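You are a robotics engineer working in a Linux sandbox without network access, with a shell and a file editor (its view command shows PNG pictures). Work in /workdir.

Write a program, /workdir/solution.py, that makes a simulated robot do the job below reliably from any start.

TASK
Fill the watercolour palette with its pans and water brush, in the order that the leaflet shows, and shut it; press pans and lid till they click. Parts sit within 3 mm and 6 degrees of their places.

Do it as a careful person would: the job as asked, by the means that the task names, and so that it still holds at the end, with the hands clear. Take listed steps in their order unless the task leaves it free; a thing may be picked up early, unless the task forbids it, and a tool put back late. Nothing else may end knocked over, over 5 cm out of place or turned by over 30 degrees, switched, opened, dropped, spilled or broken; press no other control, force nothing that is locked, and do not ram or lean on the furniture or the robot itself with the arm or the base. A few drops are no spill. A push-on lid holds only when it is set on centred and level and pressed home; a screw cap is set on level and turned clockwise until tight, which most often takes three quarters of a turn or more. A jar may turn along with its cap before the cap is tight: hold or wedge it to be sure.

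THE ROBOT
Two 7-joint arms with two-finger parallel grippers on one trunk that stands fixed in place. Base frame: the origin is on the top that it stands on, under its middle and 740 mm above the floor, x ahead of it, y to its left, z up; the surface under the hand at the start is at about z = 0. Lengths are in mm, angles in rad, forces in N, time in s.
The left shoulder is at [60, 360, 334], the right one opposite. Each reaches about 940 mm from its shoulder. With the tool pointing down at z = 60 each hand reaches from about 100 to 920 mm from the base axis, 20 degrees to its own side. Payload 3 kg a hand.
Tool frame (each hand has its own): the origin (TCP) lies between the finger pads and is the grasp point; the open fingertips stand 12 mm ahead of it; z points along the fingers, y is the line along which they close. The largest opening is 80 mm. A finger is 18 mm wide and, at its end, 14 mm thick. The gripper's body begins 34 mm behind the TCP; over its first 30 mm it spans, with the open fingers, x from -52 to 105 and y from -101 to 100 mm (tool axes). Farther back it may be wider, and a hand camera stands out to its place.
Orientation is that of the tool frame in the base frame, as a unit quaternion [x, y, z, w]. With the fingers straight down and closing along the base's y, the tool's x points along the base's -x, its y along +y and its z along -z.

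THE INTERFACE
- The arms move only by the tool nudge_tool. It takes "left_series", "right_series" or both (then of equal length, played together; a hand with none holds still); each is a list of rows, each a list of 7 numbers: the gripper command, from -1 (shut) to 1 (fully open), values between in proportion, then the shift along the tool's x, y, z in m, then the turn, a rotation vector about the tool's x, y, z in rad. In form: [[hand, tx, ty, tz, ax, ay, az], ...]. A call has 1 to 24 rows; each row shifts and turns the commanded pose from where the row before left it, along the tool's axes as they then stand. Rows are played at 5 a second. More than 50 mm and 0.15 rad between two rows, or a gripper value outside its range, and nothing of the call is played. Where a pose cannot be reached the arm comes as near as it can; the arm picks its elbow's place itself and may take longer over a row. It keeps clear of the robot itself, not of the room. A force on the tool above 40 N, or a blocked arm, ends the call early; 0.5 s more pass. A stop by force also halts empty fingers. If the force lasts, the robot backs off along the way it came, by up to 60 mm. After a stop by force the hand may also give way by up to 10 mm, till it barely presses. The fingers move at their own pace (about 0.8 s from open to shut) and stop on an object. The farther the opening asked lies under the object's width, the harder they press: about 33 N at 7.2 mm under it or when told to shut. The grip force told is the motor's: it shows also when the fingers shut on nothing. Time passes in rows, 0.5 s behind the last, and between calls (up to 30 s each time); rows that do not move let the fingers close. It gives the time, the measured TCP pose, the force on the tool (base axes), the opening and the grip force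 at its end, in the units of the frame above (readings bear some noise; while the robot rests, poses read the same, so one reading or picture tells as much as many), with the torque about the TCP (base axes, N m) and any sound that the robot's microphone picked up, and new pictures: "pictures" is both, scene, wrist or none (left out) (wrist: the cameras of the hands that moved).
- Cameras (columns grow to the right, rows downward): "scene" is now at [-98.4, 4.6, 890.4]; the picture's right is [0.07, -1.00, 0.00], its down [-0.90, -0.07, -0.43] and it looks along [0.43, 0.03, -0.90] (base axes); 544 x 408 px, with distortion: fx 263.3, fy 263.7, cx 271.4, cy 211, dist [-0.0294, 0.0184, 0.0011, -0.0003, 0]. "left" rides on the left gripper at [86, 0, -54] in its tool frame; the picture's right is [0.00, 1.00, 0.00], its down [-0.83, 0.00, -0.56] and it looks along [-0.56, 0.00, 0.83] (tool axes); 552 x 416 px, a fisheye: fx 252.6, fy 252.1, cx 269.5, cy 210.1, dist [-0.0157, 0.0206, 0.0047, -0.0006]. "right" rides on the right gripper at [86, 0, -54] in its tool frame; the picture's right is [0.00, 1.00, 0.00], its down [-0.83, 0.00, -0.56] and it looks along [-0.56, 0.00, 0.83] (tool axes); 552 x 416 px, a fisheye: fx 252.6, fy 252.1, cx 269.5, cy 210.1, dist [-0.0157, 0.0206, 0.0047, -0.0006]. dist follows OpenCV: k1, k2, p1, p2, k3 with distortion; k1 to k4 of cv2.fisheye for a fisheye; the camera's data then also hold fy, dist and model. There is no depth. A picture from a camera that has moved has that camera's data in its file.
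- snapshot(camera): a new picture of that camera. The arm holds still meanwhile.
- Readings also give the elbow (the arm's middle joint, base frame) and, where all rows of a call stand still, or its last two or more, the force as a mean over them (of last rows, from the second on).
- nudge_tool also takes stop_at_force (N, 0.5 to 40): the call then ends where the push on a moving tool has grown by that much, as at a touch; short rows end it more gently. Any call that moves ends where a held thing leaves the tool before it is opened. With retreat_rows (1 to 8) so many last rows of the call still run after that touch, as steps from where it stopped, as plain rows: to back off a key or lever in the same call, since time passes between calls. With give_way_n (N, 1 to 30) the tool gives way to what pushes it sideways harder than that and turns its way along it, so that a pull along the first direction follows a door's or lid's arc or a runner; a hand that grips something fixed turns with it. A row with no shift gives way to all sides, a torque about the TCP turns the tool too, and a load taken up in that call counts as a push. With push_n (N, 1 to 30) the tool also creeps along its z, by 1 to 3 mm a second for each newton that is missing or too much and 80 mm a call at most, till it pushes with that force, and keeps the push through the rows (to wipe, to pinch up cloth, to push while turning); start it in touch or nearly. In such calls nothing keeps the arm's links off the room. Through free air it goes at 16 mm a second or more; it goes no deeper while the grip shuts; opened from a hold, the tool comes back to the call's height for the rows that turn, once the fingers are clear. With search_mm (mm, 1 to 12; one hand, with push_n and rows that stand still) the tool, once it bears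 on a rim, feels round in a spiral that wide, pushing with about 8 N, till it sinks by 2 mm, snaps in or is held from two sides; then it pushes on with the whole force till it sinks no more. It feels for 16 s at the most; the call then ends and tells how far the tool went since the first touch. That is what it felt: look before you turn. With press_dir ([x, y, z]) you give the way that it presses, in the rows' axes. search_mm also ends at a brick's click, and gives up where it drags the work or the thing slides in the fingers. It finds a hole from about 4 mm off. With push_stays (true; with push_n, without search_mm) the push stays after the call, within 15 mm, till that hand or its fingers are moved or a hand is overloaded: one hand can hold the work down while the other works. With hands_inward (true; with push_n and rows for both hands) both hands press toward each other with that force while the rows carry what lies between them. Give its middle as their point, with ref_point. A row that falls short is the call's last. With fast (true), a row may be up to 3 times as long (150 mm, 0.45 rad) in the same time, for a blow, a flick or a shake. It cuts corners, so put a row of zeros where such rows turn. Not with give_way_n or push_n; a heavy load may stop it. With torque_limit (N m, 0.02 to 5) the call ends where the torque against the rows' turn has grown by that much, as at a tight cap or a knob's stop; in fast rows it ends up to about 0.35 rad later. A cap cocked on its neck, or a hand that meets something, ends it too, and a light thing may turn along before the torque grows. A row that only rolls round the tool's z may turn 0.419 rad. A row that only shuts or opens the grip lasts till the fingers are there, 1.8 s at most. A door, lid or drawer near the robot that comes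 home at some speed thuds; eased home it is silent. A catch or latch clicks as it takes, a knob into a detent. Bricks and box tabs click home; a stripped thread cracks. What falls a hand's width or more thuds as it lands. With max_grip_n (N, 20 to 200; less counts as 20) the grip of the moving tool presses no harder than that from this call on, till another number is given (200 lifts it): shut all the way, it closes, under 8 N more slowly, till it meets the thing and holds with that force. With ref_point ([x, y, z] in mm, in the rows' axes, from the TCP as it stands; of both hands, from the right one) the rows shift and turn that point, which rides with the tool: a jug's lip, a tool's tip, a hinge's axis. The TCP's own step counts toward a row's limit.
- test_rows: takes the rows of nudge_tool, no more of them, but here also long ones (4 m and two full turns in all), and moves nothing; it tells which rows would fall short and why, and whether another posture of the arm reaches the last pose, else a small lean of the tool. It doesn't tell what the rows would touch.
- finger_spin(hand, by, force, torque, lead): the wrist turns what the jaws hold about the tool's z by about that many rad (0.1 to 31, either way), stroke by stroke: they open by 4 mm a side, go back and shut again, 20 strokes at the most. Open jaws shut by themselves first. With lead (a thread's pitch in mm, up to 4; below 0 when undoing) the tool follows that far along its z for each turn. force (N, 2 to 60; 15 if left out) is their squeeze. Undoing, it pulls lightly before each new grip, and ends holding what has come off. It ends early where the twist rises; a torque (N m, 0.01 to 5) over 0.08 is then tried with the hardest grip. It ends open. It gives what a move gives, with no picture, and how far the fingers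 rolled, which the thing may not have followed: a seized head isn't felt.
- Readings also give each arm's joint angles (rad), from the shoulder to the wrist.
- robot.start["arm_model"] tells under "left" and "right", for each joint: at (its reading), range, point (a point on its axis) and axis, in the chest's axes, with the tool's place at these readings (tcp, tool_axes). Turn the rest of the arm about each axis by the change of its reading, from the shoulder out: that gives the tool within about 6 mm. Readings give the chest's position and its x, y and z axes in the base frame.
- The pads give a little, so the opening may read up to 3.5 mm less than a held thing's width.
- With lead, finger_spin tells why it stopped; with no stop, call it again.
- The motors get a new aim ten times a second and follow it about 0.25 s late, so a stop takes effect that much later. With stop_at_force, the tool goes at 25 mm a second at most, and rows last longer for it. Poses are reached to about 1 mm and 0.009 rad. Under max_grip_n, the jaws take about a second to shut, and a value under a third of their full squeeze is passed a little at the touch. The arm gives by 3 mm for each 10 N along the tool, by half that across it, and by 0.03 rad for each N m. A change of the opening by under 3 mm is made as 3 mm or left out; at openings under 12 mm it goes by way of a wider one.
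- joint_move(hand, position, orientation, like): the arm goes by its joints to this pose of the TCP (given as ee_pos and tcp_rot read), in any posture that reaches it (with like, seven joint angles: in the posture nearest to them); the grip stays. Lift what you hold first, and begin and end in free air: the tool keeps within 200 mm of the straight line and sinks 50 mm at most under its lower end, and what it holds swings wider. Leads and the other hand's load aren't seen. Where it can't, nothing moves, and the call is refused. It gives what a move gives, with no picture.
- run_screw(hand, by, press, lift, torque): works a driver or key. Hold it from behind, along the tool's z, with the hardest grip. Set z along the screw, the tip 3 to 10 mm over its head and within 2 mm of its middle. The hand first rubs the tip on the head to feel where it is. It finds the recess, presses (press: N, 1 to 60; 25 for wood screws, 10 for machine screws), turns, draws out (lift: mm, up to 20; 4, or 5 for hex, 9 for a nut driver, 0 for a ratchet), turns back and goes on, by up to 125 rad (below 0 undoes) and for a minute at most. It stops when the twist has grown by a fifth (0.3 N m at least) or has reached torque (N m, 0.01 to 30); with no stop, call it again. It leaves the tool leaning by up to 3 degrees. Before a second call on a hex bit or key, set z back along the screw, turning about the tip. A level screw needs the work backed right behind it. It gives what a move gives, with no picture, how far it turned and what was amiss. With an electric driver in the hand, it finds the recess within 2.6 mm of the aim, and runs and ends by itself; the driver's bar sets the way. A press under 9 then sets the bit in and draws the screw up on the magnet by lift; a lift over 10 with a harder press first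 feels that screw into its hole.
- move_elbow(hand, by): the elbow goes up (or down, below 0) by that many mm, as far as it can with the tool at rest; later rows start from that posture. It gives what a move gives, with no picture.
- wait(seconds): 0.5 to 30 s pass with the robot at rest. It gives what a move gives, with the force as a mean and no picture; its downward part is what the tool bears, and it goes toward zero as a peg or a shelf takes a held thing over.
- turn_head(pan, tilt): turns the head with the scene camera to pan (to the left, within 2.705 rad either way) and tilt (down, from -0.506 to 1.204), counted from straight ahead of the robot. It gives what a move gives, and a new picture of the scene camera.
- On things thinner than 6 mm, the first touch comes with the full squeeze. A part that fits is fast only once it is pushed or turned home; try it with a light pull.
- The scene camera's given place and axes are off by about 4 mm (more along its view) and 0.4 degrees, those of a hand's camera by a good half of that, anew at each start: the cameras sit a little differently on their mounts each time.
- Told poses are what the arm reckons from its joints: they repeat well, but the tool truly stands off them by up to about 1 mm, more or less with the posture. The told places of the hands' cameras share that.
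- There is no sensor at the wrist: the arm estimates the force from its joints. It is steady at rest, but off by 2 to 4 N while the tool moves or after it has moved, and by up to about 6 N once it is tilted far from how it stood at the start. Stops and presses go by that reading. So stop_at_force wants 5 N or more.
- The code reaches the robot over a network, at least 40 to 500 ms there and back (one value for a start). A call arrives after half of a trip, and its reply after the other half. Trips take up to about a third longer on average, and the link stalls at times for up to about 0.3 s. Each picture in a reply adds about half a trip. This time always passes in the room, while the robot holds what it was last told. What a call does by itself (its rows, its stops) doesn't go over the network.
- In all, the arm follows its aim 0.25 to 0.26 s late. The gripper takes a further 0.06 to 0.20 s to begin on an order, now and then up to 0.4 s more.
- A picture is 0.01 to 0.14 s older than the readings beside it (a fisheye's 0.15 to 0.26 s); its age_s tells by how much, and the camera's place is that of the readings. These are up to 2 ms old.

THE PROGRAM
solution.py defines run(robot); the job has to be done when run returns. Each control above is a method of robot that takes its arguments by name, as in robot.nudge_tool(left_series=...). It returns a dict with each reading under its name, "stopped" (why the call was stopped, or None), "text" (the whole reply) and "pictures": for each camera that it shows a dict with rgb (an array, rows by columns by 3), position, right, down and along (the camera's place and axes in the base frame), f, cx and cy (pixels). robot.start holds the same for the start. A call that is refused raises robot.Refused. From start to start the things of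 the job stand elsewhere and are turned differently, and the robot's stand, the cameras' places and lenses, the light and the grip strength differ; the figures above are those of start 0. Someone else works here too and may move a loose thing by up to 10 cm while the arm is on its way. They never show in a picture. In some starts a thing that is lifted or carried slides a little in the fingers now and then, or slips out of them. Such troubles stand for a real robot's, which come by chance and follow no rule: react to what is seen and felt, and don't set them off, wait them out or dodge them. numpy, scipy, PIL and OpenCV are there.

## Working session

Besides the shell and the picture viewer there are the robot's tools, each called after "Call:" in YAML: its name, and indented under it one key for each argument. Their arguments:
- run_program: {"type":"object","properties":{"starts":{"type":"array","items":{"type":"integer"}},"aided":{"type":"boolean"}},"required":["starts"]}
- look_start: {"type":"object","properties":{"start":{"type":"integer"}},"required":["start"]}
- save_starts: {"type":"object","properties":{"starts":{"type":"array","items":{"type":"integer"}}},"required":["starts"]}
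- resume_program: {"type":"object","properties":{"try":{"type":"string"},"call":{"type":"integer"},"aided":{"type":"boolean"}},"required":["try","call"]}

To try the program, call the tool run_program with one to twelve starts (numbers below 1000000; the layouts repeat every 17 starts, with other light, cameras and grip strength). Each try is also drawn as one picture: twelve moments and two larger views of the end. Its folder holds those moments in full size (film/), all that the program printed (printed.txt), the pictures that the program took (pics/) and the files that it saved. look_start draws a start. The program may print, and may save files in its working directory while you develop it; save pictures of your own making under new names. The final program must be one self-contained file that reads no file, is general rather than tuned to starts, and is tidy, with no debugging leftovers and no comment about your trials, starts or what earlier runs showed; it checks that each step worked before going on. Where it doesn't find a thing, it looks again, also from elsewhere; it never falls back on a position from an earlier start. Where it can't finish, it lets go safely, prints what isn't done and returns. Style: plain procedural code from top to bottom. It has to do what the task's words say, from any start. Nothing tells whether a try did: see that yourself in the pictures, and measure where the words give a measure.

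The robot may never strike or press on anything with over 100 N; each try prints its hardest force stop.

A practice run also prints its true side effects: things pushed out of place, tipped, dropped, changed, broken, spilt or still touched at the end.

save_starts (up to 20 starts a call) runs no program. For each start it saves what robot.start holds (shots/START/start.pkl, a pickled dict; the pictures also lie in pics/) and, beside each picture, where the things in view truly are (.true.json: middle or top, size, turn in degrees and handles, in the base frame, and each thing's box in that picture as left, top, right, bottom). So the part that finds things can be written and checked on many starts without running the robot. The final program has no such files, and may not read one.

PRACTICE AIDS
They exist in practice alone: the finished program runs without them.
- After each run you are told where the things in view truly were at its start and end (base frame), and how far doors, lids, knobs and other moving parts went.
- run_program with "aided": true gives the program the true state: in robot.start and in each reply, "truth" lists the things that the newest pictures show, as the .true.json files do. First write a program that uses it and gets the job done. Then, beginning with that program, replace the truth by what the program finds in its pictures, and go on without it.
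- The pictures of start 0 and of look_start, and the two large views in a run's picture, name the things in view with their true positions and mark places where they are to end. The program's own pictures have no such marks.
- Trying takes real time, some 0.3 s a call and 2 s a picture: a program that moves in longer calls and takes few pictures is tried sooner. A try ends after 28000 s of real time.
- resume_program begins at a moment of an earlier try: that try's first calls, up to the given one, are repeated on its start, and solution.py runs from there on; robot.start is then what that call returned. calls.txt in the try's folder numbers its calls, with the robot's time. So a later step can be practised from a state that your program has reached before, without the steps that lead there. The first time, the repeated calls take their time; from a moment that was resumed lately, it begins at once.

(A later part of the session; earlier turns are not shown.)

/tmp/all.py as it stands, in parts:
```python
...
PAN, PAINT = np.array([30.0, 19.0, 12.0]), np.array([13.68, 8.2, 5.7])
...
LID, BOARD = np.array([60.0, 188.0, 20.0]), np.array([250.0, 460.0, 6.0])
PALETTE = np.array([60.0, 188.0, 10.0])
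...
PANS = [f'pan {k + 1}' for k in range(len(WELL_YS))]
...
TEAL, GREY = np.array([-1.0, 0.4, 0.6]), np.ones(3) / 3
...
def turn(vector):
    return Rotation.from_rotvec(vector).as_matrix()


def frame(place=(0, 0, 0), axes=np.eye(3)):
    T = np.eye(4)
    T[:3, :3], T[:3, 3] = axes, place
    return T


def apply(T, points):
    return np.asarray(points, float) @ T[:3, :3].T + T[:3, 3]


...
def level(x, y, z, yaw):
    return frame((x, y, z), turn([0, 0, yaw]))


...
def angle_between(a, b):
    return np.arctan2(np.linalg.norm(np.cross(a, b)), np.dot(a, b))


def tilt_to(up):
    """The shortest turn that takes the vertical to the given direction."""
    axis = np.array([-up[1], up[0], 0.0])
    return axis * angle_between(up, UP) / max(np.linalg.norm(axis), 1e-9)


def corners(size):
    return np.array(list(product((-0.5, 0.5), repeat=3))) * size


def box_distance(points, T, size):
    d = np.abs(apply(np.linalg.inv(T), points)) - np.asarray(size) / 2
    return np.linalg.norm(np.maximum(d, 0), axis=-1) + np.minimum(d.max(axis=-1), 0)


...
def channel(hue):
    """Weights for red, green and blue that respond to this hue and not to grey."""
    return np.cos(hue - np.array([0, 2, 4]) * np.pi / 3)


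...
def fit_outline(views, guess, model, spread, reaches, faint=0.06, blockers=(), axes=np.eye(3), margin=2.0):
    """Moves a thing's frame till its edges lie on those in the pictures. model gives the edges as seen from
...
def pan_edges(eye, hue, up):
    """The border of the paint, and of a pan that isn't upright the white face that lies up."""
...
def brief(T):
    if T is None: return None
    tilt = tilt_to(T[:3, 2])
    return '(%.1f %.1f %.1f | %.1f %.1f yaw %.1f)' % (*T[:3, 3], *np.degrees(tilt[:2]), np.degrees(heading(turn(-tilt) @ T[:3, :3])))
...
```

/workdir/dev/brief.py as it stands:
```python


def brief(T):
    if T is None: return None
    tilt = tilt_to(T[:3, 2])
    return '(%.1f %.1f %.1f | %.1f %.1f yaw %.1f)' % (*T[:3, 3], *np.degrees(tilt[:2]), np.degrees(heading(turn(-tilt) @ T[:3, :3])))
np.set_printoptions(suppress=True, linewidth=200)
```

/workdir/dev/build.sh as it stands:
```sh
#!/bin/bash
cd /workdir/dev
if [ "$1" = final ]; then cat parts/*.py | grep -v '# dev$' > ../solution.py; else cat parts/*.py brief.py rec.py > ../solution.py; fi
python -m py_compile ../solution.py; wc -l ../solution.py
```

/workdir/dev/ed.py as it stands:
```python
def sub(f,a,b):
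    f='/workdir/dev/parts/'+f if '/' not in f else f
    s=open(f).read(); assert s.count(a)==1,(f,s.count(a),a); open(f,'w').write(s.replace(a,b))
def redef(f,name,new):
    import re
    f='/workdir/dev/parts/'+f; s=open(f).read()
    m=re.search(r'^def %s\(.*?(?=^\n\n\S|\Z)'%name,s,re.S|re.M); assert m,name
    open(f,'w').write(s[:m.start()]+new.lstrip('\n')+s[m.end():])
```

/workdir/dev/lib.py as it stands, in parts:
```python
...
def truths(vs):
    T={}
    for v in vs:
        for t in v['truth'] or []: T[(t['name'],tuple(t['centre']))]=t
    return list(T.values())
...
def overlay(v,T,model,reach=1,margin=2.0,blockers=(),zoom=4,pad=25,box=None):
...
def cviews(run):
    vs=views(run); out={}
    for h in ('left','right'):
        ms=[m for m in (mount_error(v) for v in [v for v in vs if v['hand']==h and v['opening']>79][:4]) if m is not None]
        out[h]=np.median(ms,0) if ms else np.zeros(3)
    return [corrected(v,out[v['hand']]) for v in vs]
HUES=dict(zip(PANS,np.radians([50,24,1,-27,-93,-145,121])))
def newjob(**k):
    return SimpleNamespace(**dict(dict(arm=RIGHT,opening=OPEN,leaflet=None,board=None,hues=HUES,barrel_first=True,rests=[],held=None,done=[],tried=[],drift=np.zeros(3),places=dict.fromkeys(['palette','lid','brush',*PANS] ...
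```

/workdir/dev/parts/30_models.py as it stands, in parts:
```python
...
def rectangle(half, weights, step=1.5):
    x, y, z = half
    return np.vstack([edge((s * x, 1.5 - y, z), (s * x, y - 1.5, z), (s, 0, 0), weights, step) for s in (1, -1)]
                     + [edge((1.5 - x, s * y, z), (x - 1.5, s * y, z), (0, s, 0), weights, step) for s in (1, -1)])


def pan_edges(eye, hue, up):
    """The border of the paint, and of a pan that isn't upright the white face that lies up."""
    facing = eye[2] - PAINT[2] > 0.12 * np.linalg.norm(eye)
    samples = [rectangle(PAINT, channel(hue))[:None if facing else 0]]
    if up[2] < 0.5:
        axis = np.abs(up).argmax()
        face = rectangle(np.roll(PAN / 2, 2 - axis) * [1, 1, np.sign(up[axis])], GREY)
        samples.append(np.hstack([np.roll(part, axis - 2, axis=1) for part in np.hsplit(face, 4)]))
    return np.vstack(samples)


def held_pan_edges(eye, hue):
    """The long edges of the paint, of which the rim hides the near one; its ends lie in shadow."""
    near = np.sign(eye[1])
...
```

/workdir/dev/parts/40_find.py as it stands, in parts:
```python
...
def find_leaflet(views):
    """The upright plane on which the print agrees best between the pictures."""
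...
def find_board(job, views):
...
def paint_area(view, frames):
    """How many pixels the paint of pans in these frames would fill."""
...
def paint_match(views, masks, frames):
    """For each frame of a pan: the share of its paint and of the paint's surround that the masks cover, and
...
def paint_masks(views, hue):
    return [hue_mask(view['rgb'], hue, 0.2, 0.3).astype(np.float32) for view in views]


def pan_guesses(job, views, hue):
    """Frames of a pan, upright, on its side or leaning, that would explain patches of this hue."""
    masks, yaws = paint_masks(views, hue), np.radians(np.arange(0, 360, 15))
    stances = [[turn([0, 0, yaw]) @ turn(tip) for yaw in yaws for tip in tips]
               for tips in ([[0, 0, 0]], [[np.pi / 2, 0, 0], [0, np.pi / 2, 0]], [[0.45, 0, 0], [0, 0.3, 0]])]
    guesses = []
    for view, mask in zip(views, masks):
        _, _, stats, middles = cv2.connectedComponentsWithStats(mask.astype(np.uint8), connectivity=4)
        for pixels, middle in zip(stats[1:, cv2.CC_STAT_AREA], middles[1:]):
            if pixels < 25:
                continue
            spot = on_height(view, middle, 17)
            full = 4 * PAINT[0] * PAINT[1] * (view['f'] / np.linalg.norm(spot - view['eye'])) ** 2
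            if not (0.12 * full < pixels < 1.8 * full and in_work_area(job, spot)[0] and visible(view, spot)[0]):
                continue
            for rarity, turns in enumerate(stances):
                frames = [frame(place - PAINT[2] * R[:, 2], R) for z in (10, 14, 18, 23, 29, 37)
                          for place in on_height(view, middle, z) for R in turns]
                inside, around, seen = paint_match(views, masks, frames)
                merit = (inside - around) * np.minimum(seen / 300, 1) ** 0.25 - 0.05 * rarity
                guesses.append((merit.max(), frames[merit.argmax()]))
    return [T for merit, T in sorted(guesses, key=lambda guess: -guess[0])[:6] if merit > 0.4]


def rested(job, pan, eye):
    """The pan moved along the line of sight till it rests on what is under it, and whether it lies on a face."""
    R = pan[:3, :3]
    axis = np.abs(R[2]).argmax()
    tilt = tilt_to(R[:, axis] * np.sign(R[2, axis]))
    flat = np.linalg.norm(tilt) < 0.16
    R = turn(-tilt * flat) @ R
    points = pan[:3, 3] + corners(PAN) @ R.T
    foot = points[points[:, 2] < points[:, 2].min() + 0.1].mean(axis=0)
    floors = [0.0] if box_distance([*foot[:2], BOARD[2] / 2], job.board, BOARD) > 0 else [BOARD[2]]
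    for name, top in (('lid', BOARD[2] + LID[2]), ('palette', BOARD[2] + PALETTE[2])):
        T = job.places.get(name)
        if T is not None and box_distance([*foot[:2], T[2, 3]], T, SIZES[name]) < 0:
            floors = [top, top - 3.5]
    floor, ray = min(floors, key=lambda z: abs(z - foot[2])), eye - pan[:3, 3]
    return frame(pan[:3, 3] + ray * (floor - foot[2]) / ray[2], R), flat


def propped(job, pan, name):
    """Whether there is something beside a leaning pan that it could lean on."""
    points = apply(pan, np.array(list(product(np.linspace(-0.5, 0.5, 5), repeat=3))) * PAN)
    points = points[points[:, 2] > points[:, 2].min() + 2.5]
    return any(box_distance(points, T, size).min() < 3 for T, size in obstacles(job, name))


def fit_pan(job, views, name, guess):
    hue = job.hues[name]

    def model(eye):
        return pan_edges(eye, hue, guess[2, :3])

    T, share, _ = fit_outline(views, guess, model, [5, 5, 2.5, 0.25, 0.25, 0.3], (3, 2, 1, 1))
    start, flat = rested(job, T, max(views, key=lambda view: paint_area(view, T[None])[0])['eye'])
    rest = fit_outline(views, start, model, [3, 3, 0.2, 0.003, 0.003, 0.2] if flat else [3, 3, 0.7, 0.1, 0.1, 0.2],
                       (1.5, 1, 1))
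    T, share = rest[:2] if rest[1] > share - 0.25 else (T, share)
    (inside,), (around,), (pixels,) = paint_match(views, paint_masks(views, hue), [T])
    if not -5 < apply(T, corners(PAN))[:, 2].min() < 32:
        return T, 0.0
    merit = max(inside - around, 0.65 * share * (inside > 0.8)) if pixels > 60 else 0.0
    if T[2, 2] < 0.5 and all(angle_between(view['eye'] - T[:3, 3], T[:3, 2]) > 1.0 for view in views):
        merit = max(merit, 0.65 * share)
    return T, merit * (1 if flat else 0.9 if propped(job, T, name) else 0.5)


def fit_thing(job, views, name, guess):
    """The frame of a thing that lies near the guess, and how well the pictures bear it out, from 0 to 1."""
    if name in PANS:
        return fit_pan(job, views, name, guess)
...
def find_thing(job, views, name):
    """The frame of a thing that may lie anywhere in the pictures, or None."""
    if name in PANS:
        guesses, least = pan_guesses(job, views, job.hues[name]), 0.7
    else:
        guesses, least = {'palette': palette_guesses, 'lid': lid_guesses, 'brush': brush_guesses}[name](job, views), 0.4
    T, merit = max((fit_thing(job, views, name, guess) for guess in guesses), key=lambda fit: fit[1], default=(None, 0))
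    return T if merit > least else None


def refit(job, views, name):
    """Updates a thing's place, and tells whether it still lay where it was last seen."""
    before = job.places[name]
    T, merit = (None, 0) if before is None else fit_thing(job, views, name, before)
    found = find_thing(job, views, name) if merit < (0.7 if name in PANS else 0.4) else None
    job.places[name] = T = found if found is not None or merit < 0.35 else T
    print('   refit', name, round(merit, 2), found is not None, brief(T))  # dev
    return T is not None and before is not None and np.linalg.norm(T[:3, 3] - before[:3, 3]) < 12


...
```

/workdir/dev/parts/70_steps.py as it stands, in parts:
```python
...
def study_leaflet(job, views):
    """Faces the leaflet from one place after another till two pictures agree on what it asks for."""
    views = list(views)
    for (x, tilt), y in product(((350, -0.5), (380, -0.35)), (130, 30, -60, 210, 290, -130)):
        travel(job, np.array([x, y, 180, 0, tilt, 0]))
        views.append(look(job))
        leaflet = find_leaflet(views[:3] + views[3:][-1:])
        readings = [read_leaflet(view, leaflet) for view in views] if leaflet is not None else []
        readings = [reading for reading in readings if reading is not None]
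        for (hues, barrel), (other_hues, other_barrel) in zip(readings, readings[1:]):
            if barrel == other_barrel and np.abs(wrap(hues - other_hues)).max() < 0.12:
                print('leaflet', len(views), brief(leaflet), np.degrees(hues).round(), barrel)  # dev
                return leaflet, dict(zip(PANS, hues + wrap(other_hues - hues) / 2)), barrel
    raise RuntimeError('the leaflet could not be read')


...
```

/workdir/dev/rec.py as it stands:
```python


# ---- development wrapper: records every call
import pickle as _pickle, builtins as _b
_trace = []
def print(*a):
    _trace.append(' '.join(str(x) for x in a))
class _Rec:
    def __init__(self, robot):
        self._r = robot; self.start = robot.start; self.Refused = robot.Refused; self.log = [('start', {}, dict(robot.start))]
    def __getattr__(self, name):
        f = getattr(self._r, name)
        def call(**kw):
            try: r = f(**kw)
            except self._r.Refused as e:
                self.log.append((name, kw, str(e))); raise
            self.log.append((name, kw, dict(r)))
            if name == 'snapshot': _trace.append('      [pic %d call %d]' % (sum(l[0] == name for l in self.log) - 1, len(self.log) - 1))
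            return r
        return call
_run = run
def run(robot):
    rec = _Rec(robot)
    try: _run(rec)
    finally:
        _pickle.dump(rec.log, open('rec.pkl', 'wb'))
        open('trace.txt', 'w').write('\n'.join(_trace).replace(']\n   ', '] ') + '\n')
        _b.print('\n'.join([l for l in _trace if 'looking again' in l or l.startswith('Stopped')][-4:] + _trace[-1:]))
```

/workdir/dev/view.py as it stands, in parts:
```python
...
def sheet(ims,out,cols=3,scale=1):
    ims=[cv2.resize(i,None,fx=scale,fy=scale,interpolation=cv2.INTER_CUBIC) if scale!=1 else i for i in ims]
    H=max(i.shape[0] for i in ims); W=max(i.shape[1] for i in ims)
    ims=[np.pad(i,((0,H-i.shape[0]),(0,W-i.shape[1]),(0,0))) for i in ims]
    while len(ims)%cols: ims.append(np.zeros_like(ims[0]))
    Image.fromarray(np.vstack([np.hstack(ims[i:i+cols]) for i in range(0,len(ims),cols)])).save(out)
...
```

View /tmp/a.png

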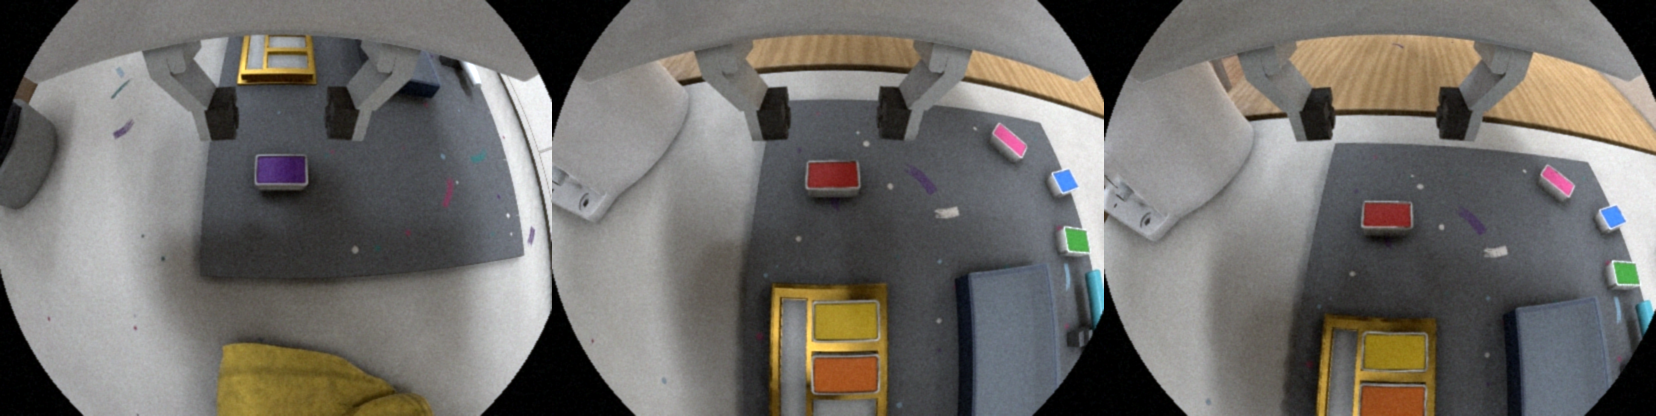

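```bash
cd /workdir/dev; python - <<'E'
from ed import *
sub('40_find.py','''                frames = [frame(place - PAINT[2] * R[:, 2], R) for z in (10, 14, 18, 23, 29, 37)
                          for place in on_height(view, middle, z) for R in turns]
''','''                frames = [frame(place - PAINT[2] * R[:, 2], R) for floor in floors(job, spot[0], 20) for R in turns
                          for place in on_height(view, middle, floor + np.abs(R[2]) @ PAN / 2 + PAINT[2] * R[2, 2])]
''')
sub('40_find.py','def pan_guesses(','''def floors(job, spot, margin=0.0):
    """The heights at which a pan could stand within the margin of a spot."""
    heights = [0.0]
    for T, size, depths in ((job.board, BOARD, (0,)), (job.places.get('lid'), LID, (0,)),
                            (job.places['palette'], PALETTE, (0, 3.5))):
        outside = np.inf if T is None else box_distance(spot, T, [*size[:2], 200])
        if outside < margin:
            heights = heights * bool(outside > -margin) + [T[2, 3] + size[2] / 2 - depth for depth in depths]
    return heights


def pan_guesses(''')
redef('40_find.py','rested','''
def rested(job, pan, eye):
    """The pan moved along the line of sight till it rests on what is under it."""
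    points = apply(pan, corners(PAN))
    foot, ray = points[points[:, 2] < points[:, 2].min() + 0.1].mean(axis=0), eye - pan[:3, 3]
    floor = min(floors(job, foot), key=lambda z: abs(z - foot[2]))
    return frame(pan[:3, 3] + ray * (floor - foot[2]) / ray[2], pan[:3, :3])
''')
redef('40_find.py','fit_pan','''
def fit_pan(job, views, name, guess):
    """A pan lies on one of its faces, unless leaning on something explains the pictures much better."""
    hue = job.hues[name]

    def fit(start, spread, reaches):
        return fit_outline(views, start, lambda eye: pan_edges(eye, hue, guess[2, :3]), spread, reaches)

    free = fit(guess, [5, 5, 2.5, 0.25, 0.25, 0.3], (3, 2, 1, 1))[0]
    eye = max(views, key=lambda view: paint_area(view, free[None])[0])['eye']
    axis = np.abs(guess[2, :3]).argmax()
    flat = frame(free[:3, 3], turn(-tilt_to(free[:3, axis] * np.sign(free[2, axis]))) @ free[:3, :3])
    T, share, _ = fit(rested(job, flat, eye), [3, 3, 0.2, 0.003, 0.003, 0.2], (2.5, 1.5, 1, 1))
    leaning, better, _ = fit(rested(job, free, eye), [3, 3, 0.7, 0.1, 0.1, 0.2], (1.5, 1, 1))
    rarity = 0.03 * (T[2, 2] < 0.5)
    if better > share + 0.25 and propped(job, leaning, name):
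        T, share, rarity = leaning, better, 0.1
    (inside,), (around,), (pixels,) = paint_match(views, paint_masks(views, hue), [T])
    merit = max((inside - around) * (0.8 + 0.2 * share), 0.65 * share * (inside > 0.8)) if pixels > 60 else 0.0
    if T[2, 2] < 0.5 and all(angle_between(view['eye'] - T[:3, 3], T[:3, 2]) > 1.0 for view in views):
        merit = max(merit, 0.65 * share)
    return T, merit - rarity
''')
sub('70_steps.py',"                return leaflet, dict(","                return find_leaflet(views), dict(")
E
cat > t7.py <<'E'
from lib import *
vs=cviews('011_start0')
job=newjob(); job.leaflet=find_leaflet(vs[4:10]); job.board=find_board(job,vs[4:7]); print(brief(job.leaflet),brief(job.board))
for n in job.places: refit(job,vs[4:7],n)
for n,V in (('pan 5',[vs[70]]),('pan 3',[vs[37]]),('pan 3',[vs[38]]),('pan 5',vs[74:77]),('pan 5',[vs[73]])):
    print(n)
    for g in pan_guesses(job,V,HUES[n]):
        T,m=fit_pan(job,V,n,g); print('  ',brief(g),brief(T),round(m,2))
for i in (77,81,85):
    job.places['pan 5']=level(261.4,-44.5,15.4,0)@frame(axes=turn([-np.pi/2,0,0])); refit(job,[vs[i]],'pan 5')
T=job.places['pan 5']; sheet([overlay(vs[85],T,lambda e:pan_edges(e,HUES['pan 5'],T[2,:3]),zoom=8)],'/tmp/a.png',1)
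E
time python t7.py; cat t4.py | head -30
```

```text
(517.4 200.0 0.0 | -0.2 -63.2 yaw -0.2) (337.8 139.6 3.1 | -0.0 -0.0 yaw 0.2)
   refit palette 0 True (258.2 139.2 11.1 | -0.0 0.0 yaw 0.2)
   refit lid 0 True (358.2 139.5 15.3 | -0.2 -2.0 yaw 0.3)
   refit brush 0 True (434.0 140.2 24.2 | 1.1 -0.0 yaw 0.6)
   refit pan 1 0 True (233.5 -88.0 12.1 | 0.0 -0.0 yaw -113.5)
   refit pan 2 0 True (225.4 307.1 12.2 | -0.0 -0.0 yaw 6.2)
   refit pan 3 0 True (242.2 -33.9 12.1 | 0.0 0.0 yaw 111.3)
   refit pan 4 0 True (393.2 328.9 12.0 | -0.0 0.0 yaw -45.1)
   refit pan 5 0 True (353.4 -3.3 11.9 | -0.0 0.0 yaw 166.8)
   refit pan 6 0 True (442.5 295.7 12.0 | -0.0 0.0 yaw 11.7)
   refit pan 7 0 True (433.3 247.1 11.9 | -0.0 0.0 yaw 172.5)
pan 5
   (262.6 -29.4 12.1 | -0.0 0.0 yaw 0.0) (263.2 -29.5 12.1 | 0.0 -0.0 yaw 0.2) 0.99
   (262.6 -28.1 15.6 | 25.8 0.0 yaw 0.0) (263.2 -29.5 12.1 | 0.0 -0.0 yaw 0.2) 0.99
   (265.4 -23.5 15.6 | 77.9 -45.0 yaw -30.0) (262.8 -28.6 15.5 | 90.0 0.6 yaw 0.4) 0.45
pan 3
   (261.5 293.3 12.1 | -0.0 0.0 yaw 0.0) (261.4 293.7 12.1 | 0.0 -0.0 yaw 1.5) 1.0
   (261.5 294.0 15.6 | 25.8 0.0 yaw 0.0) (261.4 293.7 12.1 | 0.0 -0.0 yaw 1.5) 1.0
   (262.9 300.1 15.6 | 86.9 -23.3 yaw -15.0) (261.1 296.7 15.6 | 90.0 2.4 yaw 1.5) 0.58
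pan 3
   (261.6 292.2 12.1 | -0.0 0.0 yaw 0.0) (261.6 292.5 12.1 | -0.0 0.0 yaw 1.5) 1.0
   (261.6 292.8 15.6 | 25.8 0.0 yaw 0.0) (261.6 292.5 12.1 | -0.0 0.0 yaw 1.6) 1.0
   (263.0 299.1 15.6 | 86.9 -23.3 yaw -15.0) (261.5 295.9 15.6 | 89.9 3.0 yaw 1.9) 0.59
pan 5
   (261.2 -44.8 15.6 | -90.0 0.0 yaw 180.0) (261.4 -44.2 15.4 | -89.9 -3.0 yaw -178.1) 0.67
pan 5
   refit pan 5 0.34 False None
   refit pan 5 0.33 False None
   refit pan 5 0.4 False (262.5 -42.8 15.6 | -90.0 -2.7 yaw 1.7)
from lib import *
HUES=np.radians([50,24,1,-27,-93,-145,121])
H0=frame((0,0,11),np.linalg.inv(turn([0,0,np.pi/2])@DOWN))
ims=[]
import glob
m=[mount_error(old(f)) for f in sorted(glob.glob('../runs/002_start0/snap*.pkl'))]
m=[x[:3,3] for x in m if x is not None]; M=frame(np.median(m,0)); print(len(m),M[:3,3],np.std(m,0))
for k in (0,2,3,4,5,6):
    v=corrected(old(glob.glob(f'../runs/006_start0/snap_*hover{k}.pkl')[0]),M)
    G=v['tool']@H0
    c=chroma(sample(v['rgb'],project(v,apply(G,[[0,0,5.7]])))[0]); h=HUES[np.abs(wrap(HUES-np.angle(c))).argmin()]
    mod=lambda e:pan_edges(e,h,held=True)
    T,sh,n=fit_outline([v],G,mod,[3,3,3,0.15,0.02,0.02],(3,2,1,1),axes=G[:3,:3],margin=0.)
    D=np.linalg.inv(G)@T
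    P,ps=fit_palette([v],level(260,140,11,0),k,False,[(T,PAN)])
    tr=[t for t in v['truth'] if t['name'].endswith(' pan')]; t=min(tr,key=lambda t:np.linalg.norm(t['centre']-T[:3,3]))
    print(k,D[:3,3],np.degrees(Rotation.from_matrix(D[:3,:3]).as_rotvec()),round(sh,2),n,'truth',t['centre'],T[:3,3],'pal',P[:3,3],np.degrees(heading(P)).round(2),round(ps,2))
    ims.append(overlay(v,T,mod,margin=0.,box=(400,330)))
sheet(ims,'/tmp/a.png',3,1)
real	0m9.832s
user	0m9.511s
sys	0m0.553s
```

View /tmp/a.png

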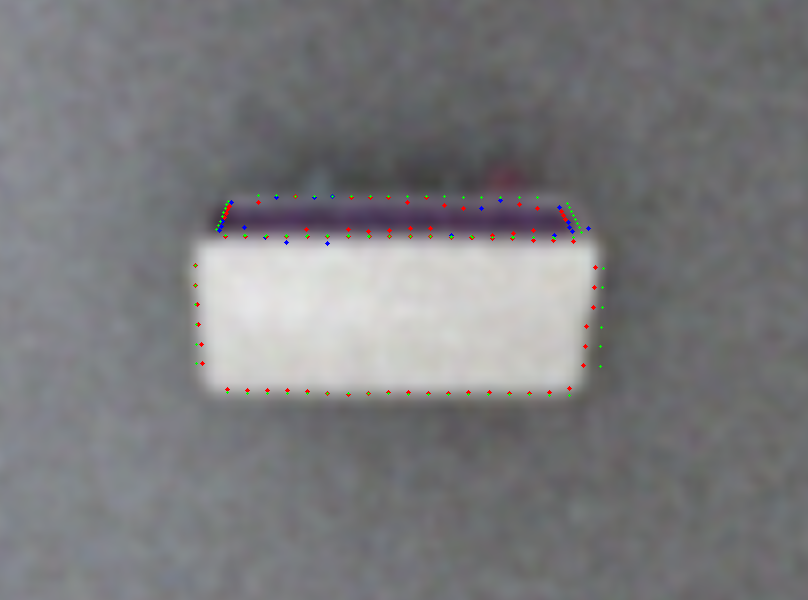

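```bash
cd /workdir/dev; python - <<'E'
from ed import *
redef('30_models.py','pan_edges','''
def pan_edges(eye, hue, up):
    """The border of the paint, and of a pan that isn't upright the white, tapering face that lies up."""
    facing = eye[2] - PAINT[2] > (0.3 if up[2] < 0.5 else 0.1) * np.linalg.norm(eye)
    samples = [rectangle(PAINT, channel(hue))[:None if facing else 0]]
    if up[2] < 0.5:
        axis = np.abs(up).argmax()
        face = rectangle(np.roll(PAN / 2, 2 - axis) * [1, 1, np.sign(up[axis])], GREY)
        face = np.hstack([np.roll(part, axis - 2, axis=1) for part in np.hsplit(face, 4)])
        face[:, :2] *= 0.97 + 0.004 * face[:, 2:3]
        samples.append(face)
    return np.vstack(samples)
''')
sub('40_find.py',"0.65 * share * (inside > 0.8)) if","0.6 * share * (inside > 0.8)) if")
sub('40_find.py',"merit = max(merit, 0.65 * share)","merit = max(merit, 0.6 * share)")
sub('40_find.py',"job.hues[name]), 0.7","job.hues[name]), 0.65")
sub('40_find.py',"merit < (0.7 if name","merit < (0.65 if name")
E
cat > t8.py <<'E'
from lib import *
import sys,builtins
for run in sys.argv[1:]:
    vs=cviews(run); o=4 if run.startswith('011') else 0
    job=newjob(); job.leaflet=find_leaflet(vs[o:o+5]); job.board=find_board(job,vs[o:o+3])
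    for n in ('palette','lid','brush'): job.places[n]=find_thing(job,vs[o:o+3],n)
    tr=np.array([t['centre'] for t in truths(vs) if t['name'].endswith(' pan')])
    for label,V in [('survey',vs[o:o+3])]+[(i,[vs[i]]) for i in range(o+3,min(len(vs),o+16),2)]:
        out=[]
        for n in PANS:
            fits=[fit_pan(job,V,n,g) for g in pan_guesses(job,V,HUES[n])]
            good=[(m,np.linalg.norm(tr-T[:3,3],axis=1).min()) for T,m in fits]
            g=max([x for x in good if x[1]<6],default=None); b=max([x for x in good if x[1]>=6],default=None)
            out.append(('%.2f/%.0f'%g if g else '  -   ')+(' !%.2f/%.0f'%b if b and b[0]>0.5 and (not g or b[0]>g[0]-0.05) else ''))
        print(run[4:],label,' | '.join(out))
E
(python t8.py 009_start2 009_start6 009_start13 > /tmp/o1 &  python t8.py 009_start10 009_start16 009_start3 >/tmp/o2; wait); cat /tmp/o1 /tmp/o2; python t7.py | tail -6
```

```text
start2 survey 0.88/1 |   -    | 0.94/2 | 0.60/3 | 0.93/5 | 0.84/3 | 0.89/2
start2 3 1.00/1 |   -    | 1.00/2 | 0.64/5 |   -    |   -    |   -   
start2 5 0.99/1 | 0.75/3 | 0.99/2 |   -    |   -    !0.76/6 | 0.78/5 | 1.00/0
start2 7   -    |   -    |   -    |   -    |   -    |   -    |   -   
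start2 9   -    |   -    |   -    |   -    |   -    |   -    |   -   
start2 11   -    |   -    | 0.00/1 |   -    |   -    | 0.44/4 |   -   
start2 13 1.00/1 |   -    | 1.00/1 |   -    |   -    |   -    |   -   
start2 15 1.00/1 |   -    | 1.00/1 |   -    | 0.89/2 |   -    | 1.00/1
start6 survey 0.87/4 | 0.77/3 | 0.78/2 | 0.83/3 | 0.75/1 | 0.76/2 |   -   
start6 3   -    |   -    |   -    |   -    |   -    | 0.94/3 |   -   
start6 5 1.00/2 |   -    |   -    | 0.81/2 | 0.70/4 | 0.00/6 |   -   
start6 7   -    |   -    |   -    | 0.94/1 |   -    |   -    |   -   
start6 9   -    |   -    |   -    |   -    |   -    |   -    |   -   
start6 11   -    |   -    |   -    |   -    |   -    |   -    |   -   
start6 13 1.00/1 |   -    | 0.88/4 |   -    |   -    |   -    |   -   
start6 15   -    |   -    | 0.90/3 |   -    |   -    |   -    |   -   
start13 survey 0.94/3 | 0.84/3 | 0.96/3 | 0.80/2 | 0.91/3 | 0.84/3 | 0.89/2
start13 3   -    | 0.45/4 !0.97/8 |   -    |   -    | 0.99/2 |   -    !0.55/35 |   -   
start13 5   -    |   -    |   -    | 0.99/3 |   -    | 0.98/4 | 1.00/2
start13 7   -    |   -    |   -    |   -    |   -    |   -    | 1.00/1
start13 9   -    |   -    |   -    |   -    |   -    |   -    |   -   
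start13 11   -    |   -    !0.55/82 |   -    | 0.96/2 |   -    |   -    | 0.99/2
start13 13 1.00/1 |   -    | 1.00/1 |   -    | 1.00/1 |   -    |   -   
start13 15 1.00/1 |   -    | 1.00/1 |   -    | 1.00/1 |   -    |   -   
start10 survey 0.98/1 |   -    | 0.98/1 | 0.47/2 | 0.92/5 | 1.00/2 | 0.55/3
start10 3 1.00/1 |   -    | 1.00/1 |   -    |   -    |   -    |   -   
start10 5   -    |   -    |   -    |   -    |   -    |   -    |   -   
start10 7   -    |   -    |   -    |   -    | 0.88/2 | 0.97/3 |   -   
start10 9   -    |   -    |   -    |   -    |   -    |   -    |   -   
start10 11   -    |   -    | 0.00/1 !0.51/12 |   -    |   -    |   -    |   -   
start16 survey 0.80/2 | 0.83/2 | 0.88/3 | 0.78/2 | 0.82/1 | 0.88/2 | 0.69/2
start16 3 0.90/3 !0.89/7 |   -    |   -    |   -    |   -    |   -    !0.51/100 |   -   
start16 5 0.87/4 | 0.00/4 | 1.00/2 |   -    | 1.00/3 |   -    !0.53/99 |   -   
start16 7   -    | 0.93/1 |   -    |   -    |   -    | 0.69/4 |   -   
start16 9   -    |   -    |   -    |   -    |   -    |   -    |   -   
start16 11   -    |   -    |   -    |   -    |   -    |   -    |   -   
start16 13 0.90/1 |   -    | 0.00/2 !0.51/15 |   -    | 0.95/2 |   -    |   -   
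start16 15 0.78/4 |   -    | 1.00/1 |   -    | 1.00/2 |   -    |   -   
start3 survey 0.97/1 | 0.97/1 | 0.82/1 | 0.83/1 | 0.91/1 | 0.99/1 | 0.92/1
start3 3 1.00/1 |   -    |   -    |   -    |   -    |   -    |   -   
start3 5 0.98/1 | 1.00/1 |   -    |   -    | 0.97/1 | 0.96/2 |   -   
start3 7   -    |   -    |   -    |   -    |   -    | 0.95/3 |   -   
start3 9   -    |   -    |   -    |   -    |   -    |   -    |   -   
start3 11   -    |   -    |   -    |   -    |   -    |   -    |   -   
start3 13 1.00/1 | 1.00/1 | 0.97/3 |   -    | 0.99/1 |   -    |   -   
start3 15   -    | 1.00/1 | 0.98/3 |   -    | 0.25/2 |   -    |   -   
pan 5
   (261.2 -44.8 15.6 | -90.0 0.0 yaw 180.0) (261.5 -44.3 15.5 | -90.0 -3.1 yaw -178.0) 0.7
pan 5
   refit pan 5 0.57 False (262.1 -42.6 15.6 | -89.9 -3.4 yaw 2.2)
   refit pan 5 0.57 False (262.0 -42.9 15.6 | -89.9 -4.0 yaw 2.5)
   refit pan 5 0.57 False (262.1 -42.8 15.6 | -90.0 -2.4 yaw 1.5)
```

```bash
cd /workdir/dev; sed -i 's/found is not None or merit < 0.35 else T/found is not None or merit < 0.4 else T/' parts/40_find.py; ./build.sh
```

```text
1348 ../solution.py
```

Call:
run_program:
  starts: [0,3]
  aided: true

```text
start 0: the program ran to its end; ended at 591 s after 527 calls; force stops 0; side effects: none; picture: runs/012_start0/film.png
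truly, at the start (base frame, mm): water brush middle [436.0, 140.0, 24.0], turned -180.0 degrees; watercolour pan middle [235.0, -87.0, 12.0], turned 156.0 degrees; watercolour pan middle [228.0, 308.0, 12.0], turned 96.0 degrees; watercolour pan middle [244.0, -33.0, 12.0], turned -159.0 degrees; watercolour pan middle [396.0, 329.0, 12.0], turned -135.0 degrees; watercolour pan middle [355.0, -3.0, 12.0], turned -105.0 degrees; watercolour pan middle [446.0, 296.0, 12.0], turned 103.0 degrees; watercolour pan middle [436.0, 247.0, 12.0], turned -98.0 degrees; palette lid middle [360.0, 140.0, 16.0], turned -90.0 degrees; pocket palette leaflet middle [613.0, 56.0, 133.0], turned -91.0 degrees; small board middle [340.0, 140.0, 12.0], turned -90.0 degrees; watercolour palette middle [260.0, 140.0, 11.0], turned -90.0 degrees; yellow t-shirt middle [310.0, -298.0, 18.0], its own corners (two of the hem, then the upper outer ends) [[355.0, -234.0, 1.0], [324.0, -174.0, 2.0], [250.0, -244.0, 44.0], [391.0, -228.0, 16.0]], the middle of its top edge [318.0, -383.0, 34.0], 29% lying open
truly, at the end (base frame, mm): water brush middle [436.0, 141.0, 24.0], turned 180.0 degrees; watercolour pan middle [271.0, 218.0, 18.0], turned -89.0 degrees; watercolour pan middle [272.0, 193.0, 18.0], turned 91.0 degrees; watercolour pan middle [273.0, 168.0, 18.0], turned 91.0 degrees; watercolour pan middle [273.0, 144.0, 19.0], turned -88.0 degrees; watercolour pan middle [274.0, 118.0, 18.0], turned -88.0 degrees; watercolour pan middle [446.0, 297.0, 12.0], turned 103.0 degrees; watercolour pan middle [436.0, 248.0, 12.0], turned -98.0 degrees; palette lid middle [360.0, 141.0, 16.0], turned -90.0 degrees; watercolour palette middle [265.0, 143.0, 11.0], turned -89.0 degrees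; small board middle [340.0, 141.0, 12.0], turned -90.0 degrees; yellow t-shirt middle [310.0, -298.0, 18.0], its own corners (two of the hem, then the upper outer ends) [[355.0, -234.0, 1.0], [324.0, -174.0, 2.0], [250.0, -244.0, 44.0], [391.0, -228.0, 16.0]], the middle of its top edge [318.0, -383.0, 34.0], 29% lying open; pocket palette leaflet middle [613.0, 56.0, 133.0], turned -91.0 degrees
Stopped: pan 5 could not be brought home
Not done: pan 5, pan 6, pan 7, brush, lid

start 3: the program ran to its end; ended at 469 s after 415 calls; force stops 0; side effects: none; picture: runs/012_start3/film.png
truly, at the start (base frame, mm): water brush middle [436.0, 190.0, 24.0], turned -180.0 degrees; watercolour pan middle [460.0, 25.0, 12.0], turned -108.0 degrees; watercolour pan middle [318.0, 49.0, 12.0], turned -74.0 degrees; watercolour pan middle [321.0, -52.0, 9.0], turned -6.0 degrees; watercolour pan middle [253.0, 429.0, 10.0], turned -74.0 degrees; watercolour pan middle [264.0, 0.0, 12.0], turned 58.0 degrees; watercolour pan middle [237.0, 349.0, 12.0], turned 24.0 degrees; watercolour pan middle [369.0, 379.0, 12.0], turned 41.0 degrees; palette lid middle [360.0, 190.0, 16.0], turned -90.0 degrees; pocket palette leaflet middle [619.0, 188.0, 133.0], turned -88.0 degrees; small board middle [340.0, 190.0, 12.0], turned -90.0 degrees; watercolour palette middle [260.0, 190.0, 11.0], turned -90.0 degrees; yellow t-shirt middle [310.0, -248.0, 18.0], its own corners (two of the hem, then the upper outer ends) [[355.0, -184.0, 1.0], [324.0, -124.0, 2.0], [250.0, -194.0, 44.0], [391.0, -178.0, 16.0]], the middle of its top edge [318.0, -333.0, 34.0], 29% lying open
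truly, at the end (base frame, mm): water brush middle [436.0, 190.0, 24.0], turned 180.0 degrees; watercolour pan middle [268.0, 266.0, 18.0], turned -90.0 degrees; watercolour pan middle [268.0, 241.0, 18.0], turned -90.0 degrees; watercolour pan middle [268.0, 216.0, 18.0], turned -90.0 degrees; watercolour pan middle [226.0, 471.0, 6.0], turned -170.0 degrees; watercolour pan middle [264.0, 0.0, 12.0], turned 58.0 degrees; watercolour pan middle [237.0, 349.0, 12.0], turned 24.0 degrees; watercolour pan middle [369.0, 379.0, 12.0], turned 41.0 degrees; palette lid middle [360.0, 190.0, 16.0], turned -90.0 degrees; yellow t-shirt middle [310.0, -248.0, 18.0], its own corners (two of the hem, then the upper outer ends) [[355.0, -184.0, 1.0], [324.0, -124.0, 2.0], [250.0, -194.0, 44.0], [391.0, -178.0, 16.0]], the middle of its top edge [318.0, -333.0, 34.0], 29% lying open; small board middle [340.0, 190.0, 12.0], turned -90.0 degrees; watercolour palette middle [260.0, 191.0, 11.0], turned -90.0 degrees; pocket palette leaflet middle [619.0, 188.0, 133.0], turned -88.0 degrees; folded teal t-shirt middle [350.0, -583.0, 31.0], turned -89.0 degrees; folded teal t-shirt middle [358.0, -578.0, 10.0], turned -91.0 degrees
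pan 2: pan 2 did not sink into its place; looking again
pan 4: stopped in row 2 (left hand): the held thing left the tool; the commanded pose is now the measured one; looking again
Stopped: pan 4 could not be brought home
Not done: pan 4, pan 5, pan 6, pan 7, brush, lid
```

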